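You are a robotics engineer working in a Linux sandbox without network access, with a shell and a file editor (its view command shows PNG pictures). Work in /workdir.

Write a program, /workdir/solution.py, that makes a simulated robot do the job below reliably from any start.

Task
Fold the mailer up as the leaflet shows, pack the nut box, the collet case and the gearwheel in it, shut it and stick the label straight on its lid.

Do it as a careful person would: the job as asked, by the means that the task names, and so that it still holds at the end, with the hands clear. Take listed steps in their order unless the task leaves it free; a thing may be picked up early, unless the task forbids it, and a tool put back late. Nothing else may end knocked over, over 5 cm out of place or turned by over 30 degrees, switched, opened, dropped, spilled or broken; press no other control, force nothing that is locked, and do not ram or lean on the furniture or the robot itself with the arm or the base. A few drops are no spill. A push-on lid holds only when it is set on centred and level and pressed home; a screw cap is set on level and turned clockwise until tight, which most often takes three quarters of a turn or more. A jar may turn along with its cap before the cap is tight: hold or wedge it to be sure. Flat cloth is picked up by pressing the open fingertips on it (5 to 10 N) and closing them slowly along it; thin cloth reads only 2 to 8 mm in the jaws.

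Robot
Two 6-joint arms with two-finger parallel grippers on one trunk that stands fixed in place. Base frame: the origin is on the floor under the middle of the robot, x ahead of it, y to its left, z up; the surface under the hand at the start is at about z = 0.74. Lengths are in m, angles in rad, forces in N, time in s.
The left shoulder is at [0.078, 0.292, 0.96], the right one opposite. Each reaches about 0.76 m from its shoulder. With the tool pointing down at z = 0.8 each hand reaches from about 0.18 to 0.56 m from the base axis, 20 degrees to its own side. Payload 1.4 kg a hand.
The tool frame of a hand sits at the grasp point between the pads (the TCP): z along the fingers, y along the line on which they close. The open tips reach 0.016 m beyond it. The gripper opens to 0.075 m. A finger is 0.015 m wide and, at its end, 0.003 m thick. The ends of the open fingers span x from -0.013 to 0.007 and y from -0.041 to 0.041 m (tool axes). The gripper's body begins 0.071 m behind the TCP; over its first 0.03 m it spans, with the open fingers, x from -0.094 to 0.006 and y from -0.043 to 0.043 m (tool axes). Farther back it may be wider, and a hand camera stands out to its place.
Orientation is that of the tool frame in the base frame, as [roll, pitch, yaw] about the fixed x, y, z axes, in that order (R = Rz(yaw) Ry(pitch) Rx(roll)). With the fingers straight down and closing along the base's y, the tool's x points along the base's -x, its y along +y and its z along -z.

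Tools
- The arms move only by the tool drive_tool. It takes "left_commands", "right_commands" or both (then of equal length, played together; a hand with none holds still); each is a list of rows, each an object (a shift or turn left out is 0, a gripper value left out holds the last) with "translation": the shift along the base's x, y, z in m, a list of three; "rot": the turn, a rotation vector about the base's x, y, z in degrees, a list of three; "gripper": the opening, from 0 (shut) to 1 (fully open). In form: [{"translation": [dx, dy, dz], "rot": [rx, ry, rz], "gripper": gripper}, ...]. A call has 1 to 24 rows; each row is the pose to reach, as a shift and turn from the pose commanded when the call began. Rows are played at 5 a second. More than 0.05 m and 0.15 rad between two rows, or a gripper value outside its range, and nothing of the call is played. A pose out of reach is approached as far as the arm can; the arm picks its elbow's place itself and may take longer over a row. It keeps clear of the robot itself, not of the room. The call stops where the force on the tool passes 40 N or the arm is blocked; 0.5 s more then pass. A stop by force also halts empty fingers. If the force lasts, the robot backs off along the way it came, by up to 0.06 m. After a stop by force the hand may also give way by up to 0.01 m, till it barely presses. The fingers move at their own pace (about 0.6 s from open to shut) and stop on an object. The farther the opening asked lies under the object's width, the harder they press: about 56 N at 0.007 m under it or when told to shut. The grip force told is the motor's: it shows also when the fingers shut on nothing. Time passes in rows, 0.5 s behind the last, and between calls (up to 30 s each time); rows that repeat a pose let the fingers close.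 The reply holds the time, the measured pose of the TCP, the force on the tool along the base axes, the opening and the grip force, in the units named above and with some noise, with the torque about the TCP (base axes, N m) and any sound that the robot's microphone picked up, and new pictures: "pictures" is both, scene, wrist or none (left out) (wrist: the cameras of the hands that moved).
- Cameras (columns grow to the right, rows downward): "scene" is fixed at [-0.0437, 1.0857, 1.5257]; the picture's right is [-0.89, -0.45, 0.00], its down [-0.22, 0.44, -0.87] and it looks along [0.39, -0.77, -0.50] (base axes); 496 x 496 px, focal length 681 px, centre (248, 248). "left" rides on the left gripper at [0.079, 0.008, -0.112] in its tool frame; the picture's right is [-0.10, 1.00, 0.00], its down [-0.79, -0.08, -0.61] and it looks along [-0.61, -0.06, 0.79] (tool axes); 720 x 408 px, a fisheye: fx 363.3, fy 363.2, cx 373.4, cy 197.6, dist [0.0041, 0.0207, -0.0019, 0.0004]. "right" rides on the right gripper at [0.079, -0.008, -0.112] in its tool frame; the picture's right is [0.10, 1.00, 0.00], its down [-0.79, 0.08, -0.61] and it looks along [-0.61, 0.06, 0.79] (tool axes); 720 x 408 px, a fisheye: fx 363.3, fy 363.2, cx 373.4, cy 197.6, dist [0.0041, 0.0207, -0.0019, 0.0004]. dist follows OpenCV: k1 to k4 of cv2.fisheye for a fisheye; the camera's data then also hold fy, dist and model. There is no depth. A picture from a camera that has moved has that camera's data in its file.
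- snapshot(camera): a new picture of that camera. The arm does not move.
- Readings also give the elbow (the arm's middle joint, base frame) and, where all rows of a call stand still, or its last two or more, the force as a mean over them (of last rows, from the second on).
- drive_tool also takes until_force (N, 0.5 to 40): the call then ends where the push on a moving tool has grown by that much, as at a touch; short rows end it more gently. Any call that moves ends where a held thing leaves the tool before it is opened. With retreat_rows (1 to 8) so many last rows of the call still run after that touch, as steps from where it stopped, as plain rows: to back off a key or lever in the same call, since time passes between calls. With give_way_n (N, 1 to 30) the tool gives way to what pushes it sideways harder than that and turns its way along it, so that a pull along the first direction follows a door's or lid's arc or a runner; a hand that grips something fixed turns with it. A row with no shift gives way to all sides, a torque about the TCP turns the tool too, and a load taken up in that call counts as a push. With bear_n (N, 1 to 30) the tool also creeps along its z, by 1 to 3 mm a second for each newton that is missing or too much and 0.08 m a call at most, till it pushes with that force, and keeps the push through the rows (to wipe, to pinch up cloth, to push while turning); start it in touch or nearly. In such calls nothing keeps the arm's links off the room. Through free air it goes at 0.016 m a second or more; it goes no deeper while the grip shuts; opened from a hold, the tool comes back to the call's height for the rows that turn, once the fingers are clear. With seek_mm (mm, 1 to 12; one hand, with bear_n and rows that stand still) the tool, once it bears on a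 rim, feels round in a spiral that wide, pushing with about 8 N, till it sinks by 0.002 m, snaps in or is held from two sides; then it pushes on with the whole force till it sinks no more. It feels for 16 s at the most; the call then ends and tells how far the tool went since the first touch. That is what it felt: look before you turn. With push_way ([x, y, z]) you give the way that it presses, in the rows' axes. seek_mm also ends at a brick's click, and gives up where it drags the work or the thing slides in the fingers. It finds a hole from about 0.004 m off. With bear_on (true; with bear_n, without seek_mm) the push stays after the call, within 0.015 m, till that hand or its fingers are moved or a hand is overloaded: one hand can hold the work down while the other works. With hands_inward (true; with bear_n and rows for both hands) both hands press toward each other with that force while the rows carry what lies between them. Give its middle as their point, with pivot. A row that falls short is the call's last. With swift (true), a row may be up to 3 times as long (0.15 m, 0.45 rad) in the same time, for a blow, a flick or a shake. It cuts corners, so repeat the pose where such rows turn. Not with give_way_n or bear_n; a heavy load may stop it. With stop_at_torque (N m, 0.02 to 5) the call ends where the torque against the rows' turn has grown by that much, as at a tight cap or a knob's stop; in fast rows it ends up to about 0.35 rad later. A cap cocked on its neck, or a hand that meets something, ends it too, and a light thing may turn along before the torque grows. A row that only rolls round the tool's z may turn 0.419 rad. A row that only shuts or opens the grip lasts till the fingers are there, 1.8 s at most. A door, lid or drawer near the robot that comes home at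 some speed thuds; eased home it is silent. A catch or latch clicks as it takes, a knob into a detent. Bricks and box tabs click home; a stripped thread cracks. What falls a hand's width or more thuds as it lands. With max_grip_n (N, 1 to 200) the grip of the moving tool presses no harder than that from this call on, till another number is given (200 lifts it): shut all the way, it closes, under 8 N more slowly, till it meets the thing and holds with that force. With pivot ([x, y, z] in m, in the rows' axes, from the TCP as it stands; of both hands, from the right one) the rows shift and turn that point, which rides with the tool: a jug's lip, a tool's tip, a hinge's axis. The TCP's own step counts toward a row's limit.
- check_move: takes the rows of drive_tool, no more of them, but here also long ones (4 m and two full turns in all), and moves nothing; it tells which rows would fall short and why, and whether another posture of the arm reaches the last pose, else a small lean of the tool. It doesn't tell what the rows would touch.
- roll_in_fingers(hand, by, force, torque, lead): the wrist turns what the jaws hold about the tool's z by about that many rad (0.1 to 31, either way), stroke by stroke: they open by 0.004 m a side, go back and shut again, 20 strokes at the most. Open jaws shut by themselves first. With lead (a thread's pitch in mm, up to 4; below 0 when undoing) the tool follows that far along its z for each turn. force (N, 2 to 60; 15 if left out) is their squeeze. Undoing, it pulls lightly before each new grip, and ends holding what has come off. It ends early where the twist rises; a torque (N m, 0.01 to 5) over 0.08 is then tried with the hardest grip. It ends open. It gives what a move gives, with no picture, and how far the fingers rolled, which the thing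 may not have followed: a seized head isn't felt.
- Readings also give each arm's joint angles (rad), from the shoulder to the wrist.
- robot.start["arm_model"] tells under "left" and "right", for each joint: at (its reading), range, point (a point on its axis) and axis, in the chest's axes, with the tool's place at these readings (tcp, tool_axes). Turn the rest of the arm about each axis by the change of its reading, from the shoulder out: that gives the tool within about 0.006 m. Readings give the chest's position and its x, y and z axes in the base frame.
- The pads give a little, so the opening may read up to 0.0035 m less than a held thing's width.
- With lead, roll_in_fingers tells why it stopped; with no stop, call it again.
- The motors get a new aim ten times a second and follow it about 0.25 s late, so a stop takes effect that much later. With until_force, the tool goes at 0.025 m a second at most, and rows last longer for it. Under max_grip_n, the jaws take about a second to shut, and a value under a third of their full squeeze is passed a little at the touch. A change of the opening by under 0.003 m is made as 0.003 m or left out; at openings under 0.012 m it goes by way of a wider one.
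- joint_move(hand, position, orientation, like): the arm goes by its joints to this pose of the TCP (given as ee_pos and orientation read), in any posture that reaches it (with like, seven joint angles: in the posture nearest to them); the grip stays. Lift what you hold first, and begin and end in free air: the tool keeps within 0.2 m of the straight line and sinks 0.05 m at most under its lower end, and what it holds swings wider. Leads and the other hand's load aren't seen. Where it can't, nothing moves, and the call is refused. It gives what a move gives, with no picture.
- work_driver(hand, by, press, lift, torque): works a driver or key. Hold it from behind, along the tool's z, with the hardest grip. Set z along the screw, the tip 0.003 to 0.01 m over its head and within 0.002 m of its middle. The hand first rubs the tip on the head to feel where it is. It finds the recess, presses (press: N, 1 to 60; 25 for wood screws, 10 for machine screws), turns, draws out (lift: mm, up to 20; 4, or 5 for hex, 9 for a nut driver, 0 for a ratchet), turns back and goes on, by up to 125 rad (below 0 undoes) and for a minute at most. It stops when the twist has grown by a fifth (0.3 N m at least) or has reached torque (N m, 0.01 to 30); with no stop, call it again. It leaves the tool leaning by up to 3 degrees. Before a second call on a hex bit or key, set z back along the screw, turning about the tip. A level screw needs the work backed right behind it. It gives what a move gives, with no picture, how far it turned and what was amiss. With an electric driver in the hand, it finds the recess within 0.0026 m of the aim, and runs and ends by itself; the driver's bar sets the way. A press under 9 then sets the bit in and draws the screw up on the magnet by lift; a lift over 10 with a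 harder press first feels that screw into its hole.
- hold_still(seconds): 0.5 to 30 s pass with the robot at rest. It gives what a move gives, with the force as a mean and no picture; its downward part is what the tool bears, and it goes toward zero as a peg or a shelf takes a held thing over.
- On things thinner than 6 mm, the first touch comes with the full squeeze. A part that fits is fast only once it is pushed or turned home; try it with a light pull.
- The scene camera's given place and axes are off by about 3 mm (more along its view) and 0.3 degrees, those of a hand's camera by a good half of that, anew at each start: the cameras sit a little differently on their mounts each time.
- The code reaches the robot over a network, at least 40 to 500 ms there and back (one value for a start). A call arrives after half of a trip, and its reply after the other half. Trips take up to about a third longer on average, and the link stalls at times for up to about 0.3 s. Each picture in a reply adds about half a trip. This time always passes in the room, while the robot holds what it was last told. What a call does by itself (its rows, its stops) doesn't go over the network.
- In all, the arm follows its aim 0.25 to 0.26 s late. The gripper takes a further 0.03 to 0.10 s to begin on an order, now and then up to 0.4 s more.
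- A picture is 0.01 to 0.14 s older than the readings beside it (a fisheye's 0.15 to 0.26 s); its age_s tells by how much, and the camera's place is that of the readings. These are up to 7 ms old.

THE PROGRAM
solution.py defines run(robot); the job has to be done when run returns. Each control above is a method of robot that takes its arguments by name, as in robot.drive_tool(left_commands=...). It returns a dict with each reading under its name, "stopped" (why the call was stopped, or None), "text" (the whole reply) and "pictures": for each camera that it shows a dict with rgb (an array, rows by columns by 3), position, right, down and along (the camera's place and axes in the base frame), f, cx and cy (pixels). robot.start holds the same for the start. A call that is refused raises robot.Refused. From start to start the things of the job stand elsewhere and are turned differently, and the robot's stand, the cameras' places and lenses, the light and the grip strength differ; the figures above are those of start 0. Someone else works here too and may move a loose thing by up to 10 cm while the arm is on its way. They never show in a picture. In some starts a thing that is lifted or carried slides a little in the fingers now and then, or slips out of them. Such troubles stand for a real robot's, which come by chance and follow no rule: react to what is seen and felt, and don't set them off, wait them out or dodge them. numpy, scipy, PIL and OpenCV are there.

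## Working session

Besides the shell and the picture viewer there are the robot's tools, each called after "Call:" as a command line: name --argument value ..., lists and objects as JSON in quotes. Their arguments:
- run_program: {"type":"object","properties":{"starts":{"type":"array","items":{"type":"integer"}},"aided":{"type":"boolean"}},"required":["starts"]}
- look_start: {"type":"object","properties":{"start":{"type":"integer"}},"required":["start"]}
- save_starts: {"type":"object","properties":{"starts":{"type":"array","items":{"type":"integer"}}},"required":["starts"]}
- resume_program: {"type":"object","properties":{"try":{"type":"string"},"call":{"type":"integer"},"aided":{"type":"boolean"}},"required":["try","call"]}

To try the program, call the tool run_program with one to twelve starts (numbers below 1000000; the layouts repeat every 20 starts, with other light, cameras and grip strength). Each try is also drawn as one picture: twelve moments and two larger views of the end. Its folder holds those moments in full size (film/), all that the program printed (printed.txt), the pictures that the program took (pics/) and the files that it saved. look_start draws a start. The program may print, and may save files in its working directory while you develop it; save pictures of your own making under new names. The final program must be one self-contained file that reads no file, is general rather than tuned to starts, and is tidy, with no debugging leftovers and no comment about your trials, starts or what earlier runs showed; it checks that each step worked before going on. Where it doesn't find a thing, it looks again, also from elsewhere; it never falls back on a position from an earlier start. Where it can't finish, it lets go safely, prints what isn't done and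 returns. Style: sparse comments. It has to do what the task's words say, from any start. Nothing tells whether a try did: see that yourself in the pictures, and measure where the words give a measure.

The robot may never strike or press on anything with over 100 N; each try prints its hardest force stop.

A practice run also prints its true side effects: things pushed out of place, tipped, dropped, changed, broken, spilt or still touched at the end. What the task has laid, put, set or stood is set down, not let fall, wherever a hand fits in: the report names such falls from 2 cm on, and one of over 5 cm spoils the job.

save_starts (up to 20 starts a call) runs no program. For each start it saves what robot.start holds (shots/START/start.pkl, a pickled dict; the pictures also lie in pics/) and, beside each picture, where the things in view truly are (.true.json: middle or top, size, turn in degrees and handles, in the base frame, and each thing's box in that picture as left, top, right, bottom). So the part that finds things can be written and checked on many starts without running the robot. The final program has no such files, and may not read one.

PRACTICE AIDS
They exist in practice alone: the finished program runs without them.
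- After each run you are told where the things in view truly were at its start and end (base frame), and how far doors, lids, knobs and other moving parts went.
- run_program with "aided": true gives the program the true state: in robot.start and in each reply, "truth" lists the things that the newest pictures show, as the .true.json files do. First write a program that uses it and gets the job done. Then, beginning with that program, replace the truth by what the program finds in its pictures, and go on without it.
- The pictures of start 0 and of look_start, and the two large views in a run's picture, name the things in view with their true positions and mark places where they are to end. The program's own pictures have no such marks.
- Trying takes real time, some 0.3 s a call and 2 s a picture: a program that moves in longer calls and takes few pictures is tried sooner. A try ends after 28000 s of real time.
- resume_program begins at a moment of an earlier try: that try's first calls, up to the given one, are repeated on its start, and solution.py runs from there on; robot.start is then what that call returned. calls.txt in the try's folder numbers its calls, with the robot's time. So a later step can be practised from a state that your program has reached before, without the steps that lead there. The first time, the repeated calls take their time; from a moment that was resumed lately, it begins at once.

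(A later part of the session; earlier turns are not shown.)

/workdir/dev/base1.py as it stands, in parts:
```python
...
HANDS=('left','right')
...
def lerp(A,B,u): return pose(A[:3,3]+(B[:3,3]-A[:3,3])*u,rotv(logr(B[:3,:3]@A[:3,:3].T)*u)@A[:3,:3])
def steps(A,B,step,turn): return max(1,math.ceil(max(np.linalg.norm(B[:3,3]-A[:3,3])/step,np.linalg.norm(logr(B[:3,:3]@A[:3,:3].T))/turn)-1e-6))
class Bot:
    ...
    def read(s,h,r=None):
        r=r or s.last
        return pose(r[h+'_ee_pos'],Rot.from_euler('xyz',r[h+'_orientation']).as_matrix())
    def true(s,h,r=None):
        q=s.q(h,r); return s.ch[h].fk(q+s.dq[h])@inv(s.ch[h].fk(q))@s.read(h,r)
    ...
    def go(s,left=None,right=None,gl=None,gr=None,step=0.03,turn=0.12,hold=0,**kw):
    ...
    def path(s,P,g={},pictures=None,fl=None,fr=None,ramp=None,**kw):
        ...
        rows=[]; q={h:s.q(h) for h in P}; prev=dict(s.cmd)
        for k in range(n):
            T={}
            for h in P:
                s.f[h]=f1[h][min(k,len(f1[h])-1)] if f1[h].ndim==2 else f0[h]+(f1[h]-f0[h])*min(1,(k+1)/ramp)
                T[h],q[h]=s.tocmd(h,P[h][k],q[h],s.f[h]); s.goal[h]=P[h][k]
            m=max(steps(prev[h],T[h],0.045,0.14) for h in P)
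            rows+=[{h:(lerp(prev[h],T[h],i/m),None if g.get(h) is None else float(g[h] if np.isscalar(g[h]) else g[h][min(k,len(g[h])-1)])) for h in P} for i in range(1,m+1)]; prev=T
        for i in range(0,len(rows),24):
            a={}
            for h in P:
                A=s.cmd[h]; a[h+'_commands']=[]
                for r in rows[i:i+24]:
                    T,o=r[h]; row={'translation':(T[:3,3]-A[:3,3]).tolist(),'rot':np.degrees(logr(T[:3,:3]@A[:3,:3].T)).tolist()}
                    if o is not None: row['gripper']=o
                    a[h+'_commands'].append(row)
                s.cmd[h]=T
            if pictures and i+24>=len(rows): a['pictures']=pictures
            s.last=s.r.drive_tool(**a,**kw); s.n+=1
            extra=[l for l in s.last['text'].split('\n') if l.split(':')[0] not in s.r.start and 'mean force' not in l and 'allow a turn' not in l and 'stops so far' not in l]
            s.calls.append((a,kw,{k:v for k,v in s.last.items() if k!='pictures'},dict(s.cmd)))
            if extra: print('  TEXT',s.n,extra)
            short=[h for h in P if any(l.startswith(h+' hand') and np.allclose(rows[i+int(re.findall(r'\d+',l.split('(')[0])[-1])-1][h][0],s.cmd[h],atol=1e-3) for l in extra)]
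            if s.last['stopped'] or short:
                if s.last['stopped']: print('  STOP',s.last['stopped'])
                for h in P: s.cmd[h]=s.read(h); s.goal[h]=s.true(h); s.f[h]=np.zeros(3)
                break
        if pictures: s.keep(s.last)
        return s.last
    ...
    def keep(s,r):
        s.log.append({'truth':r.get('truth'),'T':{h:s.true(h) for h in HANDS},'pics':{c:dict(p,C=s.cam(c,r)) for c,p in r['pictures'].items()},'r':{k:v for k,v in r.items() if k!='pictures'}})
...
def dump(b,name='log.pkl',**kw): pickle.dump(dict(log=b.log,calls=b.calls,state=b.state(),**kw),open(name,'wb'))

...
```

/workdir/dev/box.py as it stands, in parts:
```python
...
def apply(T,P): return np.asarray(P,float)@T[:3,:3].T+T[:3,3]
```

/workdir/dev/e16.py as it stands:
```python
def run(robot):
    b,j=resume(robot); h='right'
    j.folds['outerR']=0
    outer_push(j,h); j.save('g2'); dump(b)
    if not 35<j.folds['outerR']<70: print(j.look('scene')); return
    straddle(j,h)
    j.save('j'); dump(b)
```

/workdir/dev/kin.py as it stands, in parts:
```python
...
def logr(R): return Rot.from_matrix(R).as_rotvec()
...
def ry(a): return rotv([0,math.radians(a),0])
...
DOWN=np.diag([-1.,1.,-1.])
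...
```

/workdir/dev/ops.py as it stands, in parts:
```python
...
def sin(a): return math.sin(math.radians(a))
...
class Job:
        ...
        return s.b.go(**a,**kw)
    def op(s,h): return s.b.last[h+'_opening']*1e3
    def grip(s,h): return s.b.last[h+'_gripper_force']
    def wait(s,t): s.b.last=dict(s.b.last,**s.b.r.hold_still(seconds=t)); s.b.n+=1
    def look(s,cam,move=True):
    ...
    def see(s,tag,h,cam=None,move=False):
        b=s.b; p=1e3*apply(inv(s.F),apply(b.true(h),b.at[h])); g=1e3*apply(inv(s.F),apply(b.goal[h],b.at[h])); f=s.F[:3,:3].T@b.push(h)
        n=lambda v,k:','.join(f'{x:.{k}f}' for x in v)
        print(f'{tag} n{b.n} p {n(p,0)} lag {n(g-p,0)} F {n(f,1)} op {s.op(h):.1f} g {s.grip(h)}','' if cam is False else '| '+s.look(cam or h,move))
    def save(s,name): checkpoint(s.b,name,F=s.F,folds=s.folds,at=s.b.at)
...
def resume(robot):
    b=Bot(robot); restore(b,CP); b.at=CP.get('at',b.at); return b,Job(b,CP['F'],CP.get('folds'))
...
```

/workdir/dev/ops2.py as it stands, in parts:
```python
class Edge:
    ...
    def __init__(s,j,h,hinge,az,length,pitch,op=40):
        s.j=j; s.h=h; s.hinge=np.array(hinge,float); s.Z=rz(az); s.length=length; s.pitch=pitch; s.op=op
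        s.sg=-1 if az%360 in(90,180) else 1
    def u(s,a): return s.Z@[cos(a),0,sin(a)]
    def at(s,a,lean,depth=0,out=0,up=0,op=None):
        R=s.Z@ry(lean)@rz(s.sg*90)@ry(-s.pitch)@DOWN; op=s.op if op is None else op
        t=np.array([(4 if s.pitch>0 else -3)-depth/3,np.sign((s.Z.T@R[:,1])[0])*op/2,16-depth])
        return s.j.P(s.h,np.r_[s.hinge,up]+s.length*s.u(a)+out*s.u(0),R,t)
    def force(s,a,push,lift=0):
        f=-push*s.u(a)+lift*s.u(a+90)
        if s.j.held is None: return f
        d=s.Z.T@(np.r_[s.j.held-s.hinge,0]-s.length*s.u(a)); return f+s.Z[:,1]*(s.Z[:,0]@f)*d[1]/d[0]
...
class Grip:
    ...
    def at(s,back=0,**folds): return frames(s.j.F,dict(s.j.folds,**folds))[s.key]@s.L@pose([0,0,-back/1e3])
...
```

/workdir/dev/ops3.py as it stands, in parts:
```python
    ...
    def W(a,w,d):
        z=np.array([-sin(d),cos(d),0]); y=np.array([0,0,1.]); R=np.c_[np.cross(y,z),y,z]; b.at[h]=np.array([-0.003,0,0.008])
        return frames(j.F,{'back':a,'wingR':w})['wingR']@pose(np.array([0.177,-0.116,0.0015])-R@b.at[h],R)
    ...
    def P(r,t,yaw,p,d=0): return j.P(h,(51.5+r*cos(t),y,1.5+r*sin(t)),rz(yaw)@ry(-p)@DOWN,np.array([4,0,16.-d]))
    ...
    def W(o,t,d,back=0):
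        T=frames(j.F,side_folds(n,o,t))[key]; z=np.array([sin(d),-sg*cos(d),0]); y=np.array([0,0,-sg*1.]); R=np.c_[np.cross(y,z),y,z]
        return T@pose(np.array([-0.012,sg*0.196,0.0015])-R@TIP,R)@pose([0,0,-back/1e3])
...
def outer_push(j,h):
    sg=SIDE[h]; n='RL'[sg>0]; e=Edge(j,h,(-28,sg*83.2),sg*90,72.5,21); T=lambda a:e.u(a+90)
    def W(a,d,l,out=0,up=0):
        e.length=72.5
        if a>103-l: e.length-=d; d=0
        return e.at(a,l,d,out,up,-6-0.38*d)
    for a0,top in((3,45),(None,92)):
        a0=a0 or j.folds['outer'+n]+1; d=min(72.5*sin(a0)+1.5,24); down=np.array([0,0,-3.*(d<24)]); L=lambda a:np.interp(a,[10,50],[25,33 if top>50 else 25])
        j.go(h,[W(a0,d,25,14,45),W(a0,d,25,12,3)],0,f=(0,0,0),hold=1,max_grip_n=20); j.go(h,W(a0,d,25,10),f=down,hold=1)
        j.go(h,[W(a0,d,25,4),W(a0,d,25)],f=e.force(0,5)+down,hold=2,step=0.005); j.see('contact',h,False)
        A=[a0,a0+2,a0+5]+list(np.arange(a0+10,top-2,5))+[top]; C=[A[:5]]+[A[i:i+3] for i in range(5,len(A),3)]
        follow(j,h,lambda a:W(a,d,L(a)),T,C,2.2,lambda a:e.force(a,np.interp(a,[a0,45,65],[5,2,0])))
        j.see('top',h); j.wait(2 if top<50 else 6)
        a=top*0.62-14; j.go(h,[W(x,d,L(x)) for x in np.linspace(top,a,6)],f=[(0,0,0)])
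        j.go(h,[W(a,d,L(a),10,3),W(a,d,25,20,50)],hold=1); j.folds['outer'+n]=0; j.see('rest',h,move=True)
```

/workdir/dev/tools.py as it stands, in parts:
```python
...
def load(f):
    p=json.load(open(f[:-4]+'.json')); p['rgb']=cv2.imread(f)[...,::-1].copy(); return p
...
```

```bash
cd /workdir/dev; cat > an16.py <<'EOF'
import pickle,sys,numpy as np,glob
d=sorted(glob.glob('../runs/*/'))[-1] if len(sys.argv)<2 or sys.argv[1]=='-' else f'../runs/{sys.argv[1]}/'
L=pickle.load(open(d+'log.pkl','rb')); a,b=(int(x) for x in sys.argv[2:4]) if len(sys.argv)>3 else (0,99)
for i,(A,kw,r,cmd) in list(enumerate(L['calls']))[a:b]:
    print(i,r['clock'],[k[0] for k in A if 'comm' in k],'L',r['left_ee_pos'],r['left_wrist_force'],'R',r['right_ee_pos'],r['right_wrist_force'],np.round(r['right_joint angles'],2))
EOF
python3 an16.py - 0 9; python3 an16.py 070_start9 0 5
```

```text
0 343.1 ['r'] L [0.3458, 0.0255, 0.7547] [-1.3, -0.2, 20.1] R [0.3193, -0.2178, 0.7606] [0.1, 0.3, 1.0] [ 0.02  0.33  0.    2.64 -0.27  1.14  0.2 ]
1 344.0 ['r'] L [0.3459, 0.0255, 0.7547] [0.2, -0.2, 19.3] R [0.319, -0.2174, 0.7592] [-2.9, -3.4, 10.8] [ 0.02  0.33  0.    2.64 -0.27  1.14  0.2 ]
2 345.6 ['r'] L [0.3503, 0.0192, 0.7598] [0.1, 0.3, 0.1] R [0.3186, -0.2101, 0.7604] [-1.2, -0.6, -0.4] [ 0.06  0.32  0.    2.64 -0.27  1.17  0.24]
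3 347.4 ['r'] L [0.3495, 0.022, 0.7587] [0.1, -0.3, 0.9] R [0.319, -0.184, 0.782] [0.1, -0.9, -0.4] [ 0.1   0.26  0.    2.63 -0.24  1.08  0.28]
4 348.8 ['r'] L [0.3494, 0.022, 0.7586] [-0.1, -0.2, -0.1] R [0.314, -0.1844, 0.7924] [0.1, 0.6, -0.3] [ 0.13  0.19  0.    2.62 -0.13  1.14  0.3 ]
5 349.9 ['r'] L [0.3493, 0.022, 0.7586] [-0.5, -0.7, 0.9] R [0.3149, -0.1781, 0.8022] [0.2, -0.1, 0.1] [ 0.16  0.14  0.    2.61 -0.08  1.17  0.34]
6 354.4 ['r'] L [0.3493, 0.022, 0.7586] [0.3, -0.7, 1.8] R [0.3206, -0.2003, 0.7701] [0.0, 0.0, 1.3] [ 0.09  0.29  0.    2.63 -0.23  1.16  0.26]
7 355.8 ['r'] L [0.3493, 0.022, 0.7586] [-0.4, 0.0, 2.2] R [0.3173, -0.2197, 0.8176] [-0.2, 0.5, 0.2] [0.01 0.07 0.   2.58 0.08 1.13 0.18]
8 357.5 ['r'] L [0.3493, 0.0221, 0.7586] [-0.2, -0.8, 1.0] R [0.3165, -0.1932, 0.7611] [0.9, -0.3, 0.6] [ 0.12  0.32  0.    2.67 -0.34  1.19  0.33]
0 343.1 ['r'] L [0.3459, 0.0252, 0.7544] [-0.9, -0.3, 19.9] R [0.3187, -0.2178, 0.7602] [0.1, -0.3, 2.9] [ 0.02  0.33  0.    2.64 -0.26  1.14  0.19]
1 344.1 ['r'] L [0.346, 0.0252, 0.7544] [-0.4, -0.7, 19.5] R [0.3181, -0.2173, 0.7594] [-2.4, -3.6, 9.8] [ 0.02  0.33  0.    2.64 -0.26  1.14  0.2 ]
2 345.6 ['r'] L [0.346, 0.0252, 0.7544] [-0.4, 0.2, 19.2] R [0.3177, -0.2043, 0.76] [-3.6, -9.7, 10.5] [ 0.06  0.34  0.    2.64 -0.29  1.14  0.24]
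3 348.4 ['r'] L [0.346, 0.0253, 0.7544] [-0.1, 1.4, 19.6] R [0.3182, -0.1906, 0.8031] [-2.9, -7.1, 2.7] [ 0.07  0.16  0.    2.63 -0.14  1.08  0.31]
4 350.7 ['r'] L [0.346, 0.0255, 0.7544] [-0.1, 2.0, 22.2] R [0.3173, -0.1936, 0.7818] [-2.3, -19.5, 6.5] [ 0.22  0.18  0.    2.63 -0.13  1.39  0.43]
```

```bash
cd /workdir/dev; python3 - <<'EOF'
s=open('base1.py').read()
s=s.replace("for h in P: s.cmd[h]=s.read(h); s.goal[h]=s.true(h); s.f[h]=np.zeros(3)","for h in(HANDS if 'limit' in (s.last['stopped'] or '') else P): s.cmd[h]=s.read(h); s.goal[h]=s.true(h); s.f[h]=np.zeros(3)")
open('base1.py','w').write(s)
s=open('ops2.py').read()
s=s.replace("s.sg=-1 if az%360 in(90,180) else 1\n","s.sg=-1 if az%360 in(90,180) else 1; s.off=np.zeros(3)\n")
s=s.replace("np.r_[s.hinge,up]+s.length*s.u(a)+out*s.u(0),R,t)","np.r_[s.hinge,up]+s.length*s.u(a)+out*s.u(0)+s.off,R,t)\n    def zero(s,*axes):\n        d=-s.j.lag(s.h)\n        for v in axes: s.off=s.off+v*np.clip(v@d,-7,7)\n        print('   off',np.round(s.off,1))")
open('ops2.py','w').write(s)
s=open('ops.py').read()
s=s.replace("    def op(s,h):","    def lag(s,h): b=s.b; return 1e3*s.F[:3,:3].T@(apply(b.goal[h],b.at[h])-apply(b.true(h),b.at[h]))\n    def op(s,h):")
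open('ops.py','w').write(s)
s=open('ops3.py').read()
i=s.index("        j.go(h,[W(a0,d,25,14,45)"); k=s.index("        A=[a0,a0+2,a0+5]+list(np.arange(a0+10,top-2,5))")
s=s[:i]+"""        l=L(0); out=5 if top<70 else 10; up=np.array([0,0,1.])
        j.go(h,[W(a0,d,l,out+4,45),W(a0,d,l,out,5)],0,f=(0,0,0),hold=1,max_grip_n=20)
        if d<24: j.go(h,W(a0,d,l,out),f=down,hold=2); e.zero(up)
        j.go(h,[W(a0,d,l,out-1),W(a0,d,l,2)],f=[e.force(0,5)+down],hold=3,step=0.003); j.see('contact',h,False)
        if top<70: e.zero(e.u(0))
"""+s[k:]
s=s.replace("L=lambda a:np.interp(a,[10,50],[25,33 if top>50 else 25])","L=lambda a:18 if top<70 else 25").replace("for a0,top in((3,45),(None,92))","for a0,top in((1,50),(None,92))").replace("j.wait(2 if top<50 else 6)","j.wait(2 if top<70 else 6)")
open('ops3.py','w').write(s)
EOF
./mk ../runs/069_start9/cp_g1.pkl e16.py
```

```text
(no output)
```

Call:
resume_program --try "069_start9" --call 194 --aided true

```text
start 9: the program ran to its end; ended at 379 s after 26 calls; force stops 1, the hardest at 40 N; side effects: spares box is still touched; picture: runs/072_start9/film.png
truly, at the start (base frame, m): mailer middle [0.38, -0.086, 0.741], turned -84.0 degrees; nut box middle [0.446, 0.284, 0.748], turned 22.0 degrees; mailer inside top [0.384, -0.085, 0.743], turned -84.0 degrees; collet case middle [0.367, 0.377, 0.748], turned -94.0 degrees; gearwheel middle [0.304, 0.219, 0.748], turned -131.0 degrees; label middle [0.56, -0.28, 0.806], turned -90.0 degrees; mailer left inner wall middle [0.36, 0.1, 0.741], turned to -0.0 degrees (shut 90.0, open 0.0); mailer front wall middle [0.296, -0.095, 0.741], turned to 0.0 degrees (shut 90.0, open 0.0); mailer left wall top middle [0.364, 0.065, 0.741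], turned to -0.0 degrees (shut 90.0, open 0.0); mailer left front ear middle [0.287, 0.007, 0.741], turned to -0.0 degrees (shut 90.0, open 0.0); mailer left outer wall middle [0.367, 0.03, 0.741], turned to -0.0 degrees (shut 90.0, open 0.0); mailer right front ear middle [0.308, -0.197, 0.741], turned to -0.0 degrees (shut 90.0, open 0.0); mailer left back ear middle [0.451, 0.025, 0.741], turned to 0.0 degrees (shut 90.0, open 0.0); mailer right outer wall middle [0.392, -0.201, 0.741], turned to -0.0 degrees (shut 90.0, open 0.0); mailer back wall middle [0.463, -0.077, 0.741], turned to -0.0 degrees (shut 90.0, open 0.0); leaflet middle [0.634, 0.293, 0.873], turned -91.0 degrees
truly, at the end (base frame, m): mailer middle [0.363, -0.006, 0.741], turned -95.0 degrees; nut box middle [0.446, 0.284, 0.748], turned 22.0 degrees; mailer inside top [0.367, -0.007, 0.743], turned -95.0 degrees; collet case middle [0.367, 0.377, 0.748], turned -94.0 degrees; gearwheel middle [0.304, 0.219, 0.748], turned -131.0 degrees; label middle [0.56, -0.28, 0.806], turned -90.0 degrees; mailer front wall middle [0.307, -0.001, 0.773], turned to 82.5 degrees (shut 90.0, open 0.0); mailer right wall top middle [0.35, -0.148, 0.776], turned to 9.5 degrees (shut 90.0, open 0.0); mailer right inner wall middle [0.352, -0.13, 0.802], turned to 91.2 degrees (shut 90.0, open 0.0); mailer left front ear middle [0.313, 0.101, 0.772], turned to -9.3 degrees (shut 90.0, open 0.0); mailer back wall middle [0.421, -0.012, 0.773], turned to 77.5 degrees (shut 90.0, open 0.0); mailer left outer wall middle [0.374, 0.109, 0.742], turned to 0.1 degrees (shut 90.0, open 0.0); mailer left back ear middle [0.43, 0.09, 0.772], turned to -0.6 degrees (shut 90.0, open 0.0); mailer right outer wall middle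 [0.353, -0.118, 0.758], turned to 29.9 degrees (shut 90.0, open 0.0); mailer right front ear middle [0.322, -0.087, 0.775], turned to 80.1 degrees (shut 90.0, open 0.0); mailer left wall top middle [0.377, 0.145, 0.742], turned to -0.1 degrees (shut 90.0, open 0.0)
truly, parts that move: mailer left inner wall turns from 90 (shut) to 0 (open) degrees: -0 at the start, -0 to 0.1 on the way, 0.1 at the end; mailer front wall turns from 90 (shut) to 0 (open) degrees: 0 at the start, 0 to 85.9 on the way, 82.5 at the end; mailer left wall top turns from 90 (shut) to 0 (open) degrees: -0 at the start, -0.1 to -0 on the way, -0.1 at the end; mailer left front ear turns from 90 (shut) to 0 (open) degrees: -0 at the start, -9.3 to -0 on the way, -9.3 at the end; mailer left outer wall turns from 90 (shut) to 0 (open) degrees: -0 at the start, -0 to 0.1 on the way, 0.1 at the end; mailer right front ear turns from 90 (shut) to 0 (open) degrees: -0 at the start, -0 to 81.9 on the way, 80.1 at the end; mailer left back ear turns from 90 (shut) to 0 (open) degrees: 0 at the start, -0.6 to 0 on the way, -0.6 at the end; mailer right outer wall turns from 90 (shut) to 0 (open) degrees: -0 at the start, -0 to 56.8 on the way, 29.9 at the end
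   off [0.  0.  1.9]
contact n197 p -31,-155,4 lag 3,-2,-1 F 0.7,5.0,-4.7 op 0.0 g 38.7 
   off [-0.   2.4  1.9]
 16 lag 2.2 f 2.5 n198 p -30,-153,20 lag 2,2,2 F -0.0,4.4,1.7 op 0.0 g 38.3 
 31 lag 3.3 f 3.0 n199 p -30,-146,37 lag 2,3,2 F 0.2,4.2,0.8 op 0.0 g 38.0 
 46 lag 4.3 f 3.7 n200 p -30,-135,52 lag 2,4,2 F 0.5,4.4,0.2 op 0.0 g 38.5 
 50 lag 1.9 f 4.0 n201 p -30,-130,58 lag 2,3,-0 F 1.1,5.3,-1.6 op 0.0 g 38.7 
top n201 p -30,-130,58 lag 2,3,-0 F 1.1,5.3,-1.6 op 0.0 g 38.7 | M [0.353, -0.043, 0.741] -1 0 beR 82 front 85 feL -9 feR 81 innerR 92 outerR 46 topR 10
rest n205 p -30,-171,70 lag 2,0,3 F -0.5,-1.1,2.4 op 0.0 g 38.0 | M [0.353, -0.043, 0.741] -1 0 back 82 front 85 feL -9 feR 80 innerR 92 outerR 16 topR 10
  TEXT 208 ['stopped in row 2 (right hand): the force on the tool passed its limit at 40 N (the readings are from after the stop); the commanded pose is now the measured one']
  STOP stopped in row 2 (right hand): the force on the tool passed its limit at 40 N (the readings are from after the stop); the commanded pose is now the measured one
   off [-0.   2.4  1.9]
contact n209 p -33,-151,25 lag 5,-1,-1 F 2.2,7.0,-7.9 op 0.0 g 38.0 
 32 lag -7.7 f 1.0 n210 p -29,-133,44 lag 1,-9,-3 F -0.3,-0.1,1.4 op 0.0 g 38.9 
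 47 lag 0.2 f 1.1 n211 p -31,-129,54 lag 3,-1,2 F -0.3,0.4,1.5 op 0.0 g 38.4 
 62 lag 4.2 f 1.7 n212 p -30,-118,64 lag 2,3,3 F 0.2,1.7,0.5 op 0.0 g 38.7 
 77 lag 0.5 f 1.8 n213 p -30,-97,72 lag 2,0,1 F 0.2,1.4,0.6 op 0.0 g 38.5 
 92 lag -0.4 f 1.7 n214 p -30,-79,51 lag 2,-0,1 F 0.2,1.4,0.1 op 0.0 g 38.6 
top n214 p -30,-79,51 lag 2,-0,1 F 0.2,1.4,0.1 op 0.0 g 38.6 | M [0.363, -0.007, 0.742] -5 0 back 78 beR 81 front 82 feL -9 feR 82 innerR 91 outerR 57 topR 10
rest n218 p -30,-155,99 lag 2,1,3 F -0.7,-0.9,2.3 op 0.0 g 38.6 | M [0.363, -0.006, 0.741] -5 0 back 78 front 82 feL -9 feR 80 innerR 91 outerR 30 topR 10
CHECKPOINT g2 219
M [0.363, -0.006, 0.741] -5 0 back 78 front 82 feL -9 feR 80 innerR 91 outerR 30 topR 10
```

```bash
cd /workdir/dev; ./pr
```

```text
/workdir/runs/072_start9/
 off [0. 0. 1.9]
contact n197 p -31,-155,4 lag 3,-2,-1 F 0.7,5.0,-4.7 op 0.0 g 38.7 
 off [-0. 2.4 1.9]
 16 lag 2.2 f 2.5 n198 p -30,-153,20 lag 2,2,2 F -0.0,4.4,1.7 op 0.0 g 38.3 
 31 lag 3.3 f 3.0 n199 p -30,-146,37 lag 2,3,2 F 0.2,4.2,0.8 op 0.0 g 38.0 
 46 lag 4.3 f 3.7 n200 p -30,-135,52 lag 2,4,2 F 0.5,4.4,0.2 op 0.0 g 38.5 
 50 lag 1.9 f 4.0 n201 p -30,-130,58 lag 2,3,-0 F 1.1,5.3,-1.6 op 0.0 g 38.7 
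top n201 p -30,-130,58 lag 2,3,-0 F 1.1,5.3,-1.6 op 0.0 g 38.7 | M [0.353, -0.043, 0.741] -1 0 beR 82 front 85 feL -9 feR 81 innerR 92 outerR 46 topR 10
rest n205 p -30,-171,70 lag 2,0,3 F -0.5,-1.1,2.4 op 0.0 g 38.0 | M [0.353, -0.043, 0.741] -1 0 back 82 front 85 feL -9 feR 80 innerR 92 outerR 16 topR 10
 TEXT 208 ['stopped in row 2 (right hand): the force on the tool passed its limit at 40 N (the readings are from after the stop); the commanded pose is now the measured one']
 STOP stopped in row 2 (right hand): the force on the tool passed its limit at 40 N (the readings are from after the stop); the commanded pose is now the measured one
 off [-0. 2.4 1.9]
contact n209 p -33,-151,25 lag 5,-1,-1 F 2.2,7.0,-7.9 op 0.0 g 38.0 
 32 lag -7.7 f 1.0 n210 p -29,-133,44 lag 1,-9,-3 F -0.3,-0.1,1.4 op 0.0 g 38.9 
 47 lag 0.2 f 1.1 n211 p -31,-129,54 lag 3,-1,2 F -0.3,0.4,1.5 op 0.0 g 38.4 
 62 lag 4.2 f 1.7 n212 p -30,-118,64 lag 2,3,3 F 0.2,1.7,0.5 op 0.0 g 38.7 
 77 lag 0.5 f 1.8 n213 p -30,-97,72 lag 2,0,1 F 0.2,1.4,0.6 op 0.0 g 38.5 
 92 lag -0.4 f 1.7 n214 p -30,-79,51 lag 2,-0,1 F 0.2,1.4,0.1 op 0.0 g 38.6 
top n214 p -30,-79,51 lag 2,-0,1 F 0.2,1.4,0.1 op 0.0 g 38.6 | M [0.363, -0.007, 0.742] -5 0 back 78 beR 81 front 82 feL -9 feR 82 innerR 91 outerR 57 topR 10
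rest n218 p -30,-155,99 lag 2,1,3 F -0.7,-0.9,2.3 op 0.0 g 38.6 | M [0.363, -0.006, 0.741] -5 0 back 78 front 82 feL -9 feR 80 innerR 91 outerR 30 topR 10
CHECKPOINT g2 219
M [0.363, -0.006, 0.741] -5 0 back 78 front 82 feL -9 feR 80 innerR 91 outerR 30 topR 10
```

```bash
cd /workdir/dev; python3 - <<'EOF'
import pickle,numpy as np
L=pickle.load(open('../runs/072_start9/log.pkl','rb'))
for i,(A,kw,r,cmd) in list(enumerate(L['calls']))[7:12]:
    print(i,r['clock'],kw,[ (np.round(np.array(x['translation'])*1e3,1).tolist(),np.round(x['rot'],1).tolist()) for x in A['right_commands']],'R',r['right_ee_pos'],r['right_wrist_force'],r['right_moment'],np.round(r['right_joint angles'],2), cmd['right'][:3,3])
print(L['calls'][10][2]['text'])
EOF
sed -n 205,212p ../runs/072_start9/calls.txt | cut -c1-300
```

```text
7 355.8 {} [([-5.9, -16.8, -10.2], [-4.4, 1.5, -1.6]), ([-5.9, -22.8, -15.9], [-4.4, 1.4, -1.6]), ([-5.9, -28.1, -22.2], [-4.4, 1.4, -1.6]), ([-5.8, -32.7, -29.0], [-4.4, 1.3, -1.6]), ([-5.8, -36.4, -36.4], [-4.4, 1.3, -1.6]), ([-5.8, -39.3, -44.1], [-4.4, 1.3, -1.6])] R [0.3201, -0.2009, 0.7781] [-0.4, 0.9, 1.4] [-0.04, 0.01, -0.05] [ 0.17  0.21  0.    2.6  -0.11  1.33  0.29] [ 0.31912591 -0.19737355  0.77879691]
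8 357.2 {} [([0.0, -9.9, 3.0], [-0.0, -0.1, -0.0]), ([-0.0, -15.7, 26.0], [3.5, -0.3, 0.0]), ([-0.0, -21.5, 49.2], [6.9, -0.5, 0.0]), ([-0.0, -21.5, 49.2], [6.9, -0.5, 0.0])] R [0.3175, -0.2193, 0.8252] [-0.5, -0.4, -1.0] [0.01, -0.02, -0.02] [0.01 0.04 0.   2.56 0.12 1.13 0.18] [ 0.31912412 -0.21890455  0.82794891]
9 358.6 {'max_grip_n': 20} [([0.9, 12.6, -25.3], [0.0, 0.1, 0.1]), ([1.0, 14.6, -44.9], [0.0, 0.2, 0.1]), ([1.1, 16.6, -64.6], [0.0, 0.2, 0.1]), ([1.1, 16.6, -64.6], [0.0, 0.2, 0.1])] R [0.3215, -0.2036, 0.7633] [-1.1, -0.5, 0.7] [0.01, 0.01, 0.03] [ 0.08  0.32  0.    2.64 -0.28  1.16  0.24] [ 0.3202295  -0.20229251  0.7633513 ]
10 359.6 {} [([-2.5, -1.3, -6.8], [-0.4, 0.6, -0.1]), ([-5.0, -2.5, -8.7], [-0.9, 1.1, -0.1]), ([-7.6, -3.8, -10.6], [-1.3, 1.7, -0.2])] R [0.3204, -0.2042, 0.7603] [-0.5, -0.4, 1.1] [-0.02, 0.0, 0.0] [ 0.07  0.33  0.    2.64 -0.29  1.15  0.24] [ 0.31266687 -0.20609261  0.75278933]
11 361.8 {} [([-8.5, 12.7, 0.1], [2.6, 1.6, 1.6]), ([-8.4, 14.2, -0.8], [2.5, 1.7, 1.6]), ([-8.2, 16.5, -0.7], [2.5, 1.7, 1.6]), ([-8.0, 18.7, -0.7], [2.5, 1.7, 1.6]), ([-7.9, 21.0, -0.6], [2.4, 1.7, 1.6]), ([-7.9, 21.0, -0.6], [2.4, 1.7, 1.6]), ([-7.9, 21.0, -0.6], [2.4, 1.7, 1.6]), ([-7.9, 21.0, -0.6], [2.4, 1.7, 1.6])] R [0.3149, -0.1929, 0.7599] [-2.7, -9.3, 10.2] [-0.05, 0.06, 0.02] [ 0.1   0.34  0.    2.64 -0.29  1.14  0.29] [ 0.31252815 -0.18315722  0.75970291]
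clock: 359.6
left_ee_pos: [0.3499, 0.0195, 0.7599]
left_orientation: [3.131, 0.65, 1.544]
left_wrist_force: [0.5, 0.4, -0.2]
left_moment: [-0.05, -0.01, -0.01]
left_opening: 0.0
left_gripper_force: 29.0
left_joint angles: [0.637, 0.593, 0.0, 2.086, 0.044, 1.059, -0.845]
left_elbow: [0.1953, 0.2001, 1.1788]
right_ee_pos: [0.3204, -0.2042, 0.7603]
right_orientation: [2.63, 0.347, 2.974]
right_wrist_force: [-0.5, -0.4, 1.1]
right_moment: [-0.02, 0.0, 0.0]
right_opening: 0.0
right_gripper_force: 38.7
right_joint angles: [0.07, 0.333, 0.0, 2.639, -0.288, 1.154, 0.244]
right_elbow: [0.166, -0.2919, 1.2089]
right joints allow a turn about the tool's z of: [1.92, -2.443]
chest position: [0.0001, 0.0, 0.9601]
chest axes: [[1.0, 0.0, 0.0], [0.0, 1.0, 0.0], [0.0, 0.0, 1.0]]
stops so far: 1, the hardest at 40 N
stopped in row 2 (right hand): the force on the tool passed its limit at 40 N (the readings are from after the stop); the commanded pose is now the measured one
205 357.2 s drive_tool
206 357.2 s snapshot
207 358.6 s drive_tool
208 359.6 s drive_tool
209 361.8 s drive_tool
210 363.6 s drive_tool
211 364.9 s drive_tool
212 366.3 s drive_tool
```

```bash
cd /workdir/dev; python3 - <<'EOF'
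s=open('ops3.py').read()
s=s.replace("if d<24: j.go(h,W(a0,d,l,out),f=down,hold=2); e.zero(up)","if d<24: j.go(h,W(a0,d,l,out),f=down,hold=1,step=0.001); e.zero(up)")
s=s.replace("f=[e.force(0,5)+down],hold=3,step=0.003)","f=e.force(0,5 if top<70 else 3.5)+down*0.6,hold=2,step=0.0015)")
s=s.replace("d=min(72.5*sin(a0)+1.5,24)","d=min(72.5*sin(a0)+1.5,24)")
open('ops3.py','w').write(s)
EOF
./mk ../runs/069_start9/cp_g1.pkl e16.py
```

```text
(no output)
```

Call:
resume_program --try "069_start9" --call 194 --aided true

```text
start 9: the program ran to its end; ended at 408 s after 51 calls; force stops 0; side effects: spares box is still touched; spares box right inner is still touched; picture: runs/073_start9/film.png
truly, at the start (base frame, m): mailer middle [0.38, -0.086, 0.741], turned -84.0 degrees; nut box middle [0.446, 0.284, 0.748], turned 22.0 degrees; mailer inside top [0.384, -0.085, 0.743], turned -84.0 degrees; collet case middle [0.367, 0.377, 0.748], turned -94.0 degrees; gearwheel middle [0.304, 0.219, 0.748], turned -131.0 degrees; label middle [0.56, -0.28, 0.806], turned -90.0 degrees; mailer left inner wall middle [0.36, 0.1, 0.741], turned to -0.0 degrees (shut 90.0, open 0.0); mailer front wall middle [0.296, -0.095, 0.741], turned to 0.0 degrees (shut 90.0, open 0.0); mailer left wall top middle [0.364, 0.065, 0.741], turned to -0.0 degrees (shut 90.0, open 0.0); mailer left front ear middle [0.287, 0.007, 0.741], turned to -0.0 degrees (shut 90.0, open 0.0); mailer left outer wall middle [0.367, 0.03, 0.741], turned to -0.0 degrees (shut 90.0, open 0.0); mailer right front ear middle [0.308, -0.197, 0.741], turned to -0.0 degrees (shut 90.0, open 0.0); mailer left back ear middle [0.451, 0.025, 0.741], turned to 0.0 degrees (shut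 90.0, open 0.0); mailer right outer wall middle [0.392, -0.201, 0.741], turned to -0.0 degrees (shut 90.0, open 0.0); mailer back wall middle [0.463, -0.077, 0.741], turned to -0.0 degrees (shut 90.0, open 0.0); leaflet middle [0.634, 0.293, 0.873], turned -91.0 degrees
truly, at the end (base frame, m): mailer middle [0.365, -0.048, 0.741], turned -90.0 degrees; nut box middle [0.446, 0.284, 0.748], turned 22.0 degrees; mailer inside top [0.369, -0.048, 0.743], turned -90.0 degrees; collet case middle [0.367, 0.377, 0.748], turned -94.0 degrees; gearwheel middle [0.304, 0.219, 0.748], turned -131.0 degrees; label middle [0.56, -0.28, 0.806], turned -90.0 degrees; mailer right outer wall middle [0.365, -0.131, 0.774], turned to 89.9 degrees (shut 90.0, open 0.0); mailer right inner wall middle [0.365, -0.117, 0.781], turned to 119.5 degrees (shut 90.0, open 0.0); mailer right back ear middle [0.4, -0.128, 0.776], turned to 89.5 degrees (shut 90.0, open 0.0); mailer right front ear middle [0.331, -0.128, 0.776], turned to 89.5 degrees (shut 90.0, open 0.0); mailer right wall top middle [0.365, -0.129, 0.809], turned to 42.2 degrees (shut 90.0, open 0.0); mailer left outer wall middle [0.365, 0.068, 0.742], turned to 0.0 degrees (shut 90.0, open 0.0); mailer left front ear middle [0.305, 0.054, 0.772], turned to -9.3 degrees (shut 90.0, open 0.0); mailer left back ear middle [0.423, 0.055, 0.772], turned to -0.6 degrees (shut 90.0, open 0.0); mailer left wall top middle [0.365, 0.104, 0.742], turned to -0.1 degrees (shut 90.0, open 0.0); mailer front wall middle [0.309, -0.048, 0.773], turned to 80.5 degrees (shut 90.0, open 0.0)
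truly, parts that move: mailer left inner wall turns from 90 (shut) to 0 (open) degrees: -0 at the start, -0 to 0.1 on the way, 0.1 at the end; mailer front wall turns from 90 (shut) to 0 (open) degrees: 0 at the start, 0 to 85.9 on the way, 80.5 at the end; mailer left wall top turns from 90 (shut) to 0 (open) degrees: -0 at the start, -0.1 to -0 on the way, -0.1 at the end; mailer left front ear turns from 90 (shut) to 0 (open) degrees: -0 at the start, -9.3 to -0 on the way, -9.3 at the end; mailer left outer wall turns from 90 (shut) to 0 (open) degrees: -0 at the start, -0 to -0 on the way, 0 at the end; mailer right front ear turns from 90 (shut) to 0 (open) degrees: -0 at the start, -0 to 90 on the way, 89.5 at the end; mailer left back ear turns from 90 (shut) to 0 (open) degrees: 0 at the start, -0.6 to 0 on the way, -0.6 at the end; mailer right outer wall turns from 90 (shut) to 0 (open) degrees: -0 at the start, -0 to 90.5 on the way, 89.9 at the end
14 p -27,-83,50 lag -1,4,2 F -0.2,2.6,0.1 op 0.0 g 38.2 
top n214 p -27,-83,50 lag -1,4,2 F -0.2,2.6,0.1 op 0.0 g 38.2 | M [0.353, -0.043, 0.741] -1 0 beR 90 front 82 feL -9 feR 90 innerR 91 outerR 90 topR 9
rest n218 p -30,-155,100 lag 2,1,3 F -0.4,-0.8,1.5 op 0.0 g 38.7 | M [0.353, -0.043, 0.741] -1 0 back 80 front 82 feL -9 feR 80 innerR 91 outerR 51 topR 9
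CHECKPOINT g2 219
by n220 p 1,-96,90 lag 0,-0,0 F 0.0,-0.1,-0.1 op 72.2 g 0.0 | M [0.353, -0.043, 0.741] -1 0 beR 82 front 82 feL -9 feR 80 innerR 91 outerR 51 topR 9
on n222 p 9,-85,79 lag -1,2,3 F -0.3,0.3,0.3 op 48.3 g 0.6 | M [0.353, -0.043, 0.741] -1 0 beR 82 feL -9 feR 82 innerR 94 outerR 60 topR 10 wingR 22
carry n224 p 6,-43,66 lag 2,3,3 F -0.2,1.3,0.2 op 48.3 g 0.7 | M [0.353, -0.043, 0.741] -1 0 beR 88 front 80 feL -9 feR 88 innerR 100 outerR 86 topR 10
down n226 p 7,-47,49 lag 1,0,0 F 0.2,0.5,-1.2 op 37.2 g 0.6 | M [0.353, -0.043, 0.741] -1 0 beR 89 front 80 feL -9 feR 89 innerR 120 outerR 90 topR 12
down n228 p 9,-56,39 lag -1,1,-2 F 0.7,0.6,-2.6 op 28.6 g 1.2 | M [0.353, -0.043, 0.741] -1 0 beR 90 front 80 feL -9 feR 90 innerR 132 outerR 90 topR 16
CHECKPOINT i 229
  TEXT 230 ['stopped in row 2 (right hand): the held thing left the tool; the commanded pose is now the measured one']
  STOP stopped in row 2 (right hand): the held thing left the tool; the commanded pose is now the measured one
a n230 p 4,-72,37 lag 0,0,0 F 0.0,0.0,0.0 op 26.0 g 1.9 | M [0.353, -0.043, 0.741] -1 0 beR 90 front 80 feL -9 feR 90 innerR 131 outerR 90 topR 19
b n232 p 26,-76,23 lag -2,-5,-7 F 3.5,0.5,-6.6 op 26.0 g 2.0 | M [0.364, -0.047, 0.741] 0 0 beR 90 front 80 feL -9 feR 90 innerR 128 outerR 90 topR 30
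shut n234 p 25,-79,21 lag -1,-1,-5 F 2.3,0.7,-4.8 op 9.2 g 13.1 | M [0.365, -0.043, 0.741] 0 0 beR 90 front 80 feL -9 feR 90 innerR 122 outerR 90 topR 56
      M [0.365, -0.043, 0.741] 0 0 beR 90 front 80 feL -9 feR 90 innerR 122 outerR 90 topR 57
press n238 p 24,-79,7 lag 0,-2,-1 F 1.5,0.4,-12.2 op 14.1 g 0.5 | M [0.365, -0.044, 0.742] 0 0 beR 90 front 80 feL -9 feR 90 innerR 120 outerR 90 topR 54
shut n240 p 23,-80,7 lag 1,-0,-1 F 1.6,0.7,-12.4 op 8.5 g 32.4 | M [0.365, -0.044, 0.741] 0 0 beR 90 front 80 feL -9 feR 90 innerR 120 outerR 90 topR 59
      M [0.365, -0.044, 0.741] 0 0 beR 90 front 80 feL -9 feR 90 innerR 120 outerR 90 topR 59
free n244 p 24,-79,15 lag -0,-2,1 F -0.4,-0.7,1.2 op 29.6 g 0.1 | M [0.365, -0.048, 0.741] 0 0 beR 90 front 80 feL -9 feR 90 innerR 120 outerR 90 topR 42
CHECKPOINT j 245
```

```bash
cd /workdir/dev; cat > e16.py <<'EOF'
def run(robot):
    b,j=resume(robot); h='right'; sg=-1
    j.look(h); W=lambda x,z,p=35:j.P(h,(x,sg*79.5,z),ry(-p)@DOWN,np.array([4,0,16.]))
    j.go(h,W(30,15),15,hold=2,max_grip_n=20); j.see('a',h)
    b.at[h]=np.array([0.004,0,-0.058]); G=lambda z:j.P(h,(-12,sg*79.5,z),ry(-35)@DOWN,np.array([4,0,-58.]))
    j.go(h,G(70),f=(0,0,-4),step=0.001,hold=1); j.see('touch',h)
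    for f in(10,16,22,27,31,34):
        j.go(h,G(68),f=(0,0,-f),hold=5); j.see(f'{f} {b.last["right_wrist_force"]}',h)
        if b.last['stopped']: break
    j.go(h,G(68),g=0,hold=5); j.see('shut',h)
    j.go(h,G(75),f=(0,0,0),hold=3); j.see('up',h)
    j.go(h,g=40,hold=3); j.see('open',h); j.save('k'); dump(b)
EOF
./mk ../runs/073_start9/cp_j.pkl e16.py
```

```text
(no output)
```

Call:
resume_program --try "073_start9" --call 245 --aided true

```text
start 9: the program ran to its end; ended at 428 s after 23 calls; force stops 0; side effects: spares box right inner is still touched; picture: runs/074_start9/film.png
truly, at the start (base frame, m): mailer middle [0.38, -0.086, 0.741], turned -84.0 degrees; nut box middle [0.446, 0.284, 0.748], turned 22.0 degrees; mailer inside top [0.384, -0.085, 0.743], turned -84.0 degrees; collet case middle [0.367, 0.377, 0.748], turned -94.0 degrees; gearwheel middle [0.304, 0.219, 0.748], turned -131.0 degrees; label middle [0.56, -0.28, 0.806], turned -90.0 degrees; mailer left inner wall middle [0.36, 0.1, 0.741], turned to -0.0 degrees (shut 90.0, open 0.0); mailer front wall middle [0.296, -0.095, 0.741], turned to 0.0 degrees (shut 90.0, open 0.0); mailer left wall top middle [0.364, 0.065, 0.741], turned to -0.0 degrees (shut 90.0, open 0.0); mailer left front ear middle [0.287, 0.007, 0.741], turned to -0.0 degrees (shut 90.0, open 0.0); mailer left outer wall middle [0.367, 0.03, 0.741], turned to -0.0 degrees (shut 90.0, open 0.0); mailer right front ear middle [0.308, -0.197, 0.741], turned to -0.0 degrees (shut 90.0, open 0.0); mailer left back ear middle [0.451, 0.025, 0.741], turned to 0.0 degrees (shut 90.0, open 0.0); mailer right outer wall middle [0.392, -0.201, 0.741], turned to -0.0 degrees (shut 90.0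, open 0.0); mailer back wall middle [0.463, -0.077, 0.741], turned to -0.0 degrees (shut 90.0, open 0.0); leaflet middle [0.634, 0.293, 0.873], turned -91.0 degrees
truly, at the end (base frame, m): mailer middle [0.375, -0.059, 0.741], turned -87.0 degrees; nut box middle [0.446, 0.284, 0.748], turned 22.0 degrees; mailer inside top [0.379, -0.059, 0.743], turned -87.0 degrees; collet case middle [0.367, 0.377, 0.748], turned -94.0 degrees; gearwheel middle [0.304, 0.219, 0.748], turned -131.0 degrees; label middle [0.56, -0.28, 0.806], turned -90.0 degrees; mailer right inner wall middle [0.378, -0.124, 0.784], turned to 106.0 degrees (shut 90.0, open 0.0); mailer right back ear middle [0.413, -0.138, 0.776], turned to 89.1 degrees (shut 90.0, open 0.0); mailer right outer wall middle [0.379, -0.143, 0.774], turned to 88.5 degrees (shut 90.0, open 0.0); mailer left outer wall middle [0.37, 0.057, 0.742], turned to 0.5 degrees (shut 90.0, open 0.0); mailer left front ear middle [0.311, 0.04, 0.772], turned to -9.3 degrees (shut 90.0, open 0.0); mailer right wall top middle [0.379, -0.142, 0.809], turned to 45.5 degrees (shut 90.0, open 0.0); mailer right front ear middle [0.345, -0.141, 0.776], turned to 89.1 degrees (shut 90.0, open 0.0); mailer left wall top middle [0.368, 0.092, 0.742], turned to 0.0 degrees (shut 90.0, open 0.0); mailer back wall middle [0.432, -0.057, 0.774], turned to 80.4 degrees (shut 90.0, open 0.0); mailer left back ear middle [0.428, 0.046, 0.772], turned to -0.6 degrees (shut 90.0, open 0.0)
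truly, parts that move: mailer left inner wall turns from 90 (shut) to 0 (open) degrees: -0 at the start, -0 to 0.1 on the way, 0.1 at the end; mailer front wall turns from 90 (shut) to 0 (open) degrees: 0 at the start, 0 to 85.9 on the way, 80.8 at the end; mailer left wall top turns from 90 (shut) to 0 (open) degrees: -0 at the start, -0.1 to -0 on the way, 0 at the end; mailer left front ear turns from 90 (shut) to 0 (open) degrees: -0 at the start, -9.3 to -0 on the way, -9.3 at the end; mailer left outer wall turns from 90 (shut) to 0 (open) degrees: -0 at the start, -0 to 1.5 on the way, 0.5 at the end; mailer right front ear turns from 90 (shut) to 0 (open) degrees: -0 at the start, -0 to 90 on the way, 89.1 at the end; mailer left back ear turns from 90 (shut) to 0 (open) degrees: 0 at the start, -0.6 to 0 on the way, -0.6 at the end; mailer right outer wall turns from 90 (shut) to 0 (open) degrees: -0 at the start, -0 to 90.5 on the way, 88.5 at the end
a n247 p 30,-80,16 lag -0,0,-1 F 0.5,0.1,-1.2 op 15.6 g 4.4 | M [0.372, -0.051, 0.742] 3 0 beR 90 front 80 feL -9 feR 90 innerR 123 outerR 90 topR 49
  TEXT 249 ['stopped in row 4 (right hand): the held thing left the tool; the commanded pose is now the measured one']
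  STOP stopped in row 4 (right hand): the held thing left the tool; the commanded pose is now the measured one
touch n249 p -12,-81,74 lag 0,0,0 F 0.0,0.0,0.0 op 15.0 g 1.9 | M [0.372, -0.051, 0.741] 3 0 beR 90 front 80 feL -9 feR 90 innerR 121 outerR 90 topR 52
10 [1.1, -0.5, 7.5] n251 p -14,-81,66 lag 2,1,2 F -0.3,0.2,-8.9 op 15.0 g 0.4 | M [0.372, -0.053, 0.741] 3 0 beR 90 front 80 feL -9 feR 90 innerR 120 outerR 90 topR 54
16 [0.7, 1.3, 12.1] n253 p -14,-81,65 lag 2,2,3 F -0.7,0.3,-14.2 op 14.6 g 0.6 | M [0.372, -0.053, 0.742] 3 0 beR 90 front 80 feL -9 feR 90 innerR 118 outerR 90 topR 58
22 [1.9, 1.8, 18.4] n255 p -16,-82,63 lag 4,2,5 F -0.7,0.4,-19.6 op 14.6 g 0.0 | M [0.372, -0.053, 0.742] 3 0 beR 90 front 80 feL -9 feR 90 innerR 113 outerR 90 topR 62
27 [2.2, 0.9, 21.0] n257 p -19,-83,62 lag 7,3,6 F -0.8,0.4,-24.2 op 14.6 g 0.1 | M [0.372, -0.053, 0.742] 3 0 beR 90 front 80 feL -9 feR 90 innerR 112 outerR 90 topR 64
31 [2.5, 1.4, 25.8] n259 p -19,-84,60 lag 7,4,8 F -1.5,0.3,-26.9 op 14.6 g 0.0 | M [0.371, -0.053, 0.742] 3 0 beR 89 front 80 feL -9 feR 89 innerR 110 outerR 90 topR 65
  TEXT 261 ["right hand out of reach, approached as far as the arm can: row 3 (row 3: the arm would meet the robot's body; short by 0.004 m and 0.017 rad)"]
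34 [1.5, 1.1, 23.5] n261 p -19,-84,60 lag 7,4,8 F -1.6,0.2,-29.9 op 14.6 g 0.0 | M [0.371, -0.053, 0.742] 3 0 beR 90 front 80 feL -9 feR 89 innerR 107 outerR 90 topR 68
shut n263 p -19,-86,60 lag 7,6,8 F -1.7,0.6,-30.0 op 9.2 g 19.2 | M [0.371, -0.053, 0.741] 3 0 beR 90 front 81 feL -9 feR 90 innerR 110 outerR 90 topR 70
up n265 p -13,-82,71 lag 1,3,4 F -1.5,0.4,3.4 op 8.8 g 17.6 | M [0.373, -0.052, 0.744] 1 2 beR 90 front 81 feL -9 feR 90 innerR 111 outerR 90 topR 69
open n267 p -7,-78,77 lag -5,-1,-2 F -1.4,-0.1,0.7 op 39.9 g 0.0 | M [0.375, -0.059, 0.741] 3 0 back 80 beR 89 feL -9 feR 89 innerR 106 outerR 88 topR 46
CHECKPOINT k 268
```

```bash
cd /workdir/dev; python3 an16.py - 0 6 | cut -c1-150; python3 - <<'EOF'
s=open('base1.py').read()
i=s.index("        for i in range(0,len(rows),24):"); k=s.index("        if pictures: s.keep(s.last)")
s=s[:i]+'''        tries=0
        while rows:
            a={}; part=rows[:24]; hs=list(part[0])
            for h in hs:
                A=s.cmd[h]; a[h+'_commands']=[]
                for r in part:
                    T,o=r[h]; row={'translation':(T[:3,3]-A[:3,3]).tolist(),'rot':np.degrees(logr(T[:3,:3]@A[:3,:3].T)).tolist()}
                    if o is not None: row['gripper']=o
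                    a[h+'_commands'].append(row)
                s.cmd[h]=T
            if pictures and len(rows)<=24: a['pictures']=pictures
            s.last=s.r.drive_tool(**a,**kw); s.n+=1; why=s.last['stopped']
            extra=[l for l in s.last['text'].split('\\n') if l.split(':')[0] not in s.r.start and 'mean force' not in l and 'allow a turn' not in l and 'stops so far' not in l]
            s.calls.append((a,kw,{k:v for k,v in s.last.items() if k!='pictures'},dict(s.cmd)))
            if extra: print('  TEXT',s.n,[e[:130] for e in extra])
            short=[h for h in hs if any(l.startswith(h+' hand') and np.allclose(part[int(re.findall(r'\\d+',l.split('(')[0])[-1])-1][h][0],s.cmd[h],atol=1e-3) for l in extra)]
            if why and 'left the tool' in why and tries<4:
                tries+=1; rows=rows[int(re.findall(r'\\d+',why)[0])-1:]; idle={h:(s.cmd[h],None) for h in HANDS}
                s.cmd={h:s.read(h) for h in HANDS}; rows=[dict(idle,**r) for r in rows]
                m=max(steps(s.cmd[h],rows[0][h][0],0.02,0.07) for h in HANDS)
                rows=[{h:(lerp(s.cmd[h],rows[0][h][0],i/m),rows[0][h][1]) for h in HANDS} for i in range(1,m)]+rows
                continue
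            if why or short:
                for h in(HANDS if why else short): s.cmd[h]=s.read(h); s.goal[h]=s.true(h); s.f[h]=np.zeros(3)
                break
            rows=rows[24:]
'''+s[k:]
open('base1.py','w').write(s)
EOF
cat > e16.py <<'EOF'
def run(robot):
    b,j=resume(robot); h='right'; sg=-1
    j.look(h); b.cmd['left']=b.read('left'); b.goal['left']=b.true('left'); b.f['left']=np.zeros(3)
    G=lambda z,p=45:j.P(h,(-12,sg*79.5,z),ry(-p)@DOWN,np.array([4,0,-64.]))
    j.go(h,G(76),20,hold=2,max_grip_n=20); j.see('a',h,move=True)
    j.go(h,G(70),f=(0,0,-4),step=0.001,hold=1); j.see('touch',h)
    for f in(10,16,22,27,31):
        j.go(h,G(69),f=(0,0,-f),hold=5); j.see(f'{f} {b.last["right_wrist_force"]}',h)
        if b.last['stopped']: break
    j.go(h,G(69),g=0,hold=5); j.see('shut',h)
    j.go(h,G(75),f=(0,0,0),hold=3); j.see('up',h)
    j.go(h,g=30,hold=3); j.see('open',h); j.save('k')
    j.go(h,G(150),hold=2); j.see('away',h,move=True); j.save('l'); dump(b)
EOF
./mk ../runs/073_start9/cp_j.pkl e16.py
```

```text
0 409.6 ['r'] L [0.3491, 0.022, 0.7583] [-0.6, -0.1, 0.5] R [0.3879, -0.1248, 0.7738] [-0.5, -0.3, 0.4] [ 0.56  0.42  0.    2.32 -0.16  1.84  0.46]
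1 410.9 ['r'] L [0.3491, 0.022, 0.7583] [-0.5, 0.0, 0.5] R [0.3881, -0.1257, 0.7706] [0.0, 1.0, 2.1] [ 0.55  0.43  0.    2.32 -0.16  1.83  0.46]
2 412.8 ['r'] L [0.3496, 0.0218, 0.7592] [-0.6, -0.4, 0.2] R [0.3856, -0.1262, 0.7623] [1.1, -0.5, 7.5] [ 0.56  0.46  0.    2.32 -0.18  1.84  0.46]
3 414.8 ['r'] L [0.3496, 0.0218, 0.7591] [-0.3, -0.3, -0.2] R [0.3854, -0.1265, 0.7615] [0.7, 1.3, 12.1] [ 0.56  0.46  0.    2.33 -0.18  1.84  0.46]
4 416.7 ['r'] L [0.3496, 0.0218, 0.7591] [-1.0, 0.3, -0.8] R [0.3833, -0.1275, 0.7596] [1.9, 1.8, 18.4] [ 0.56  0.47  0.    2.32 -0.17  1.83  0.46]
5 418.6 ['r'] L [0.3496, 0.0218, 0.7591] [0.0, -0.2, 0.3] R [0.3801, -0.1288, 0.7574] [2.2, 0.9, 21.0] [ 0.56  0.47  0.    2.33 -0.16  1.84  0.46]
```

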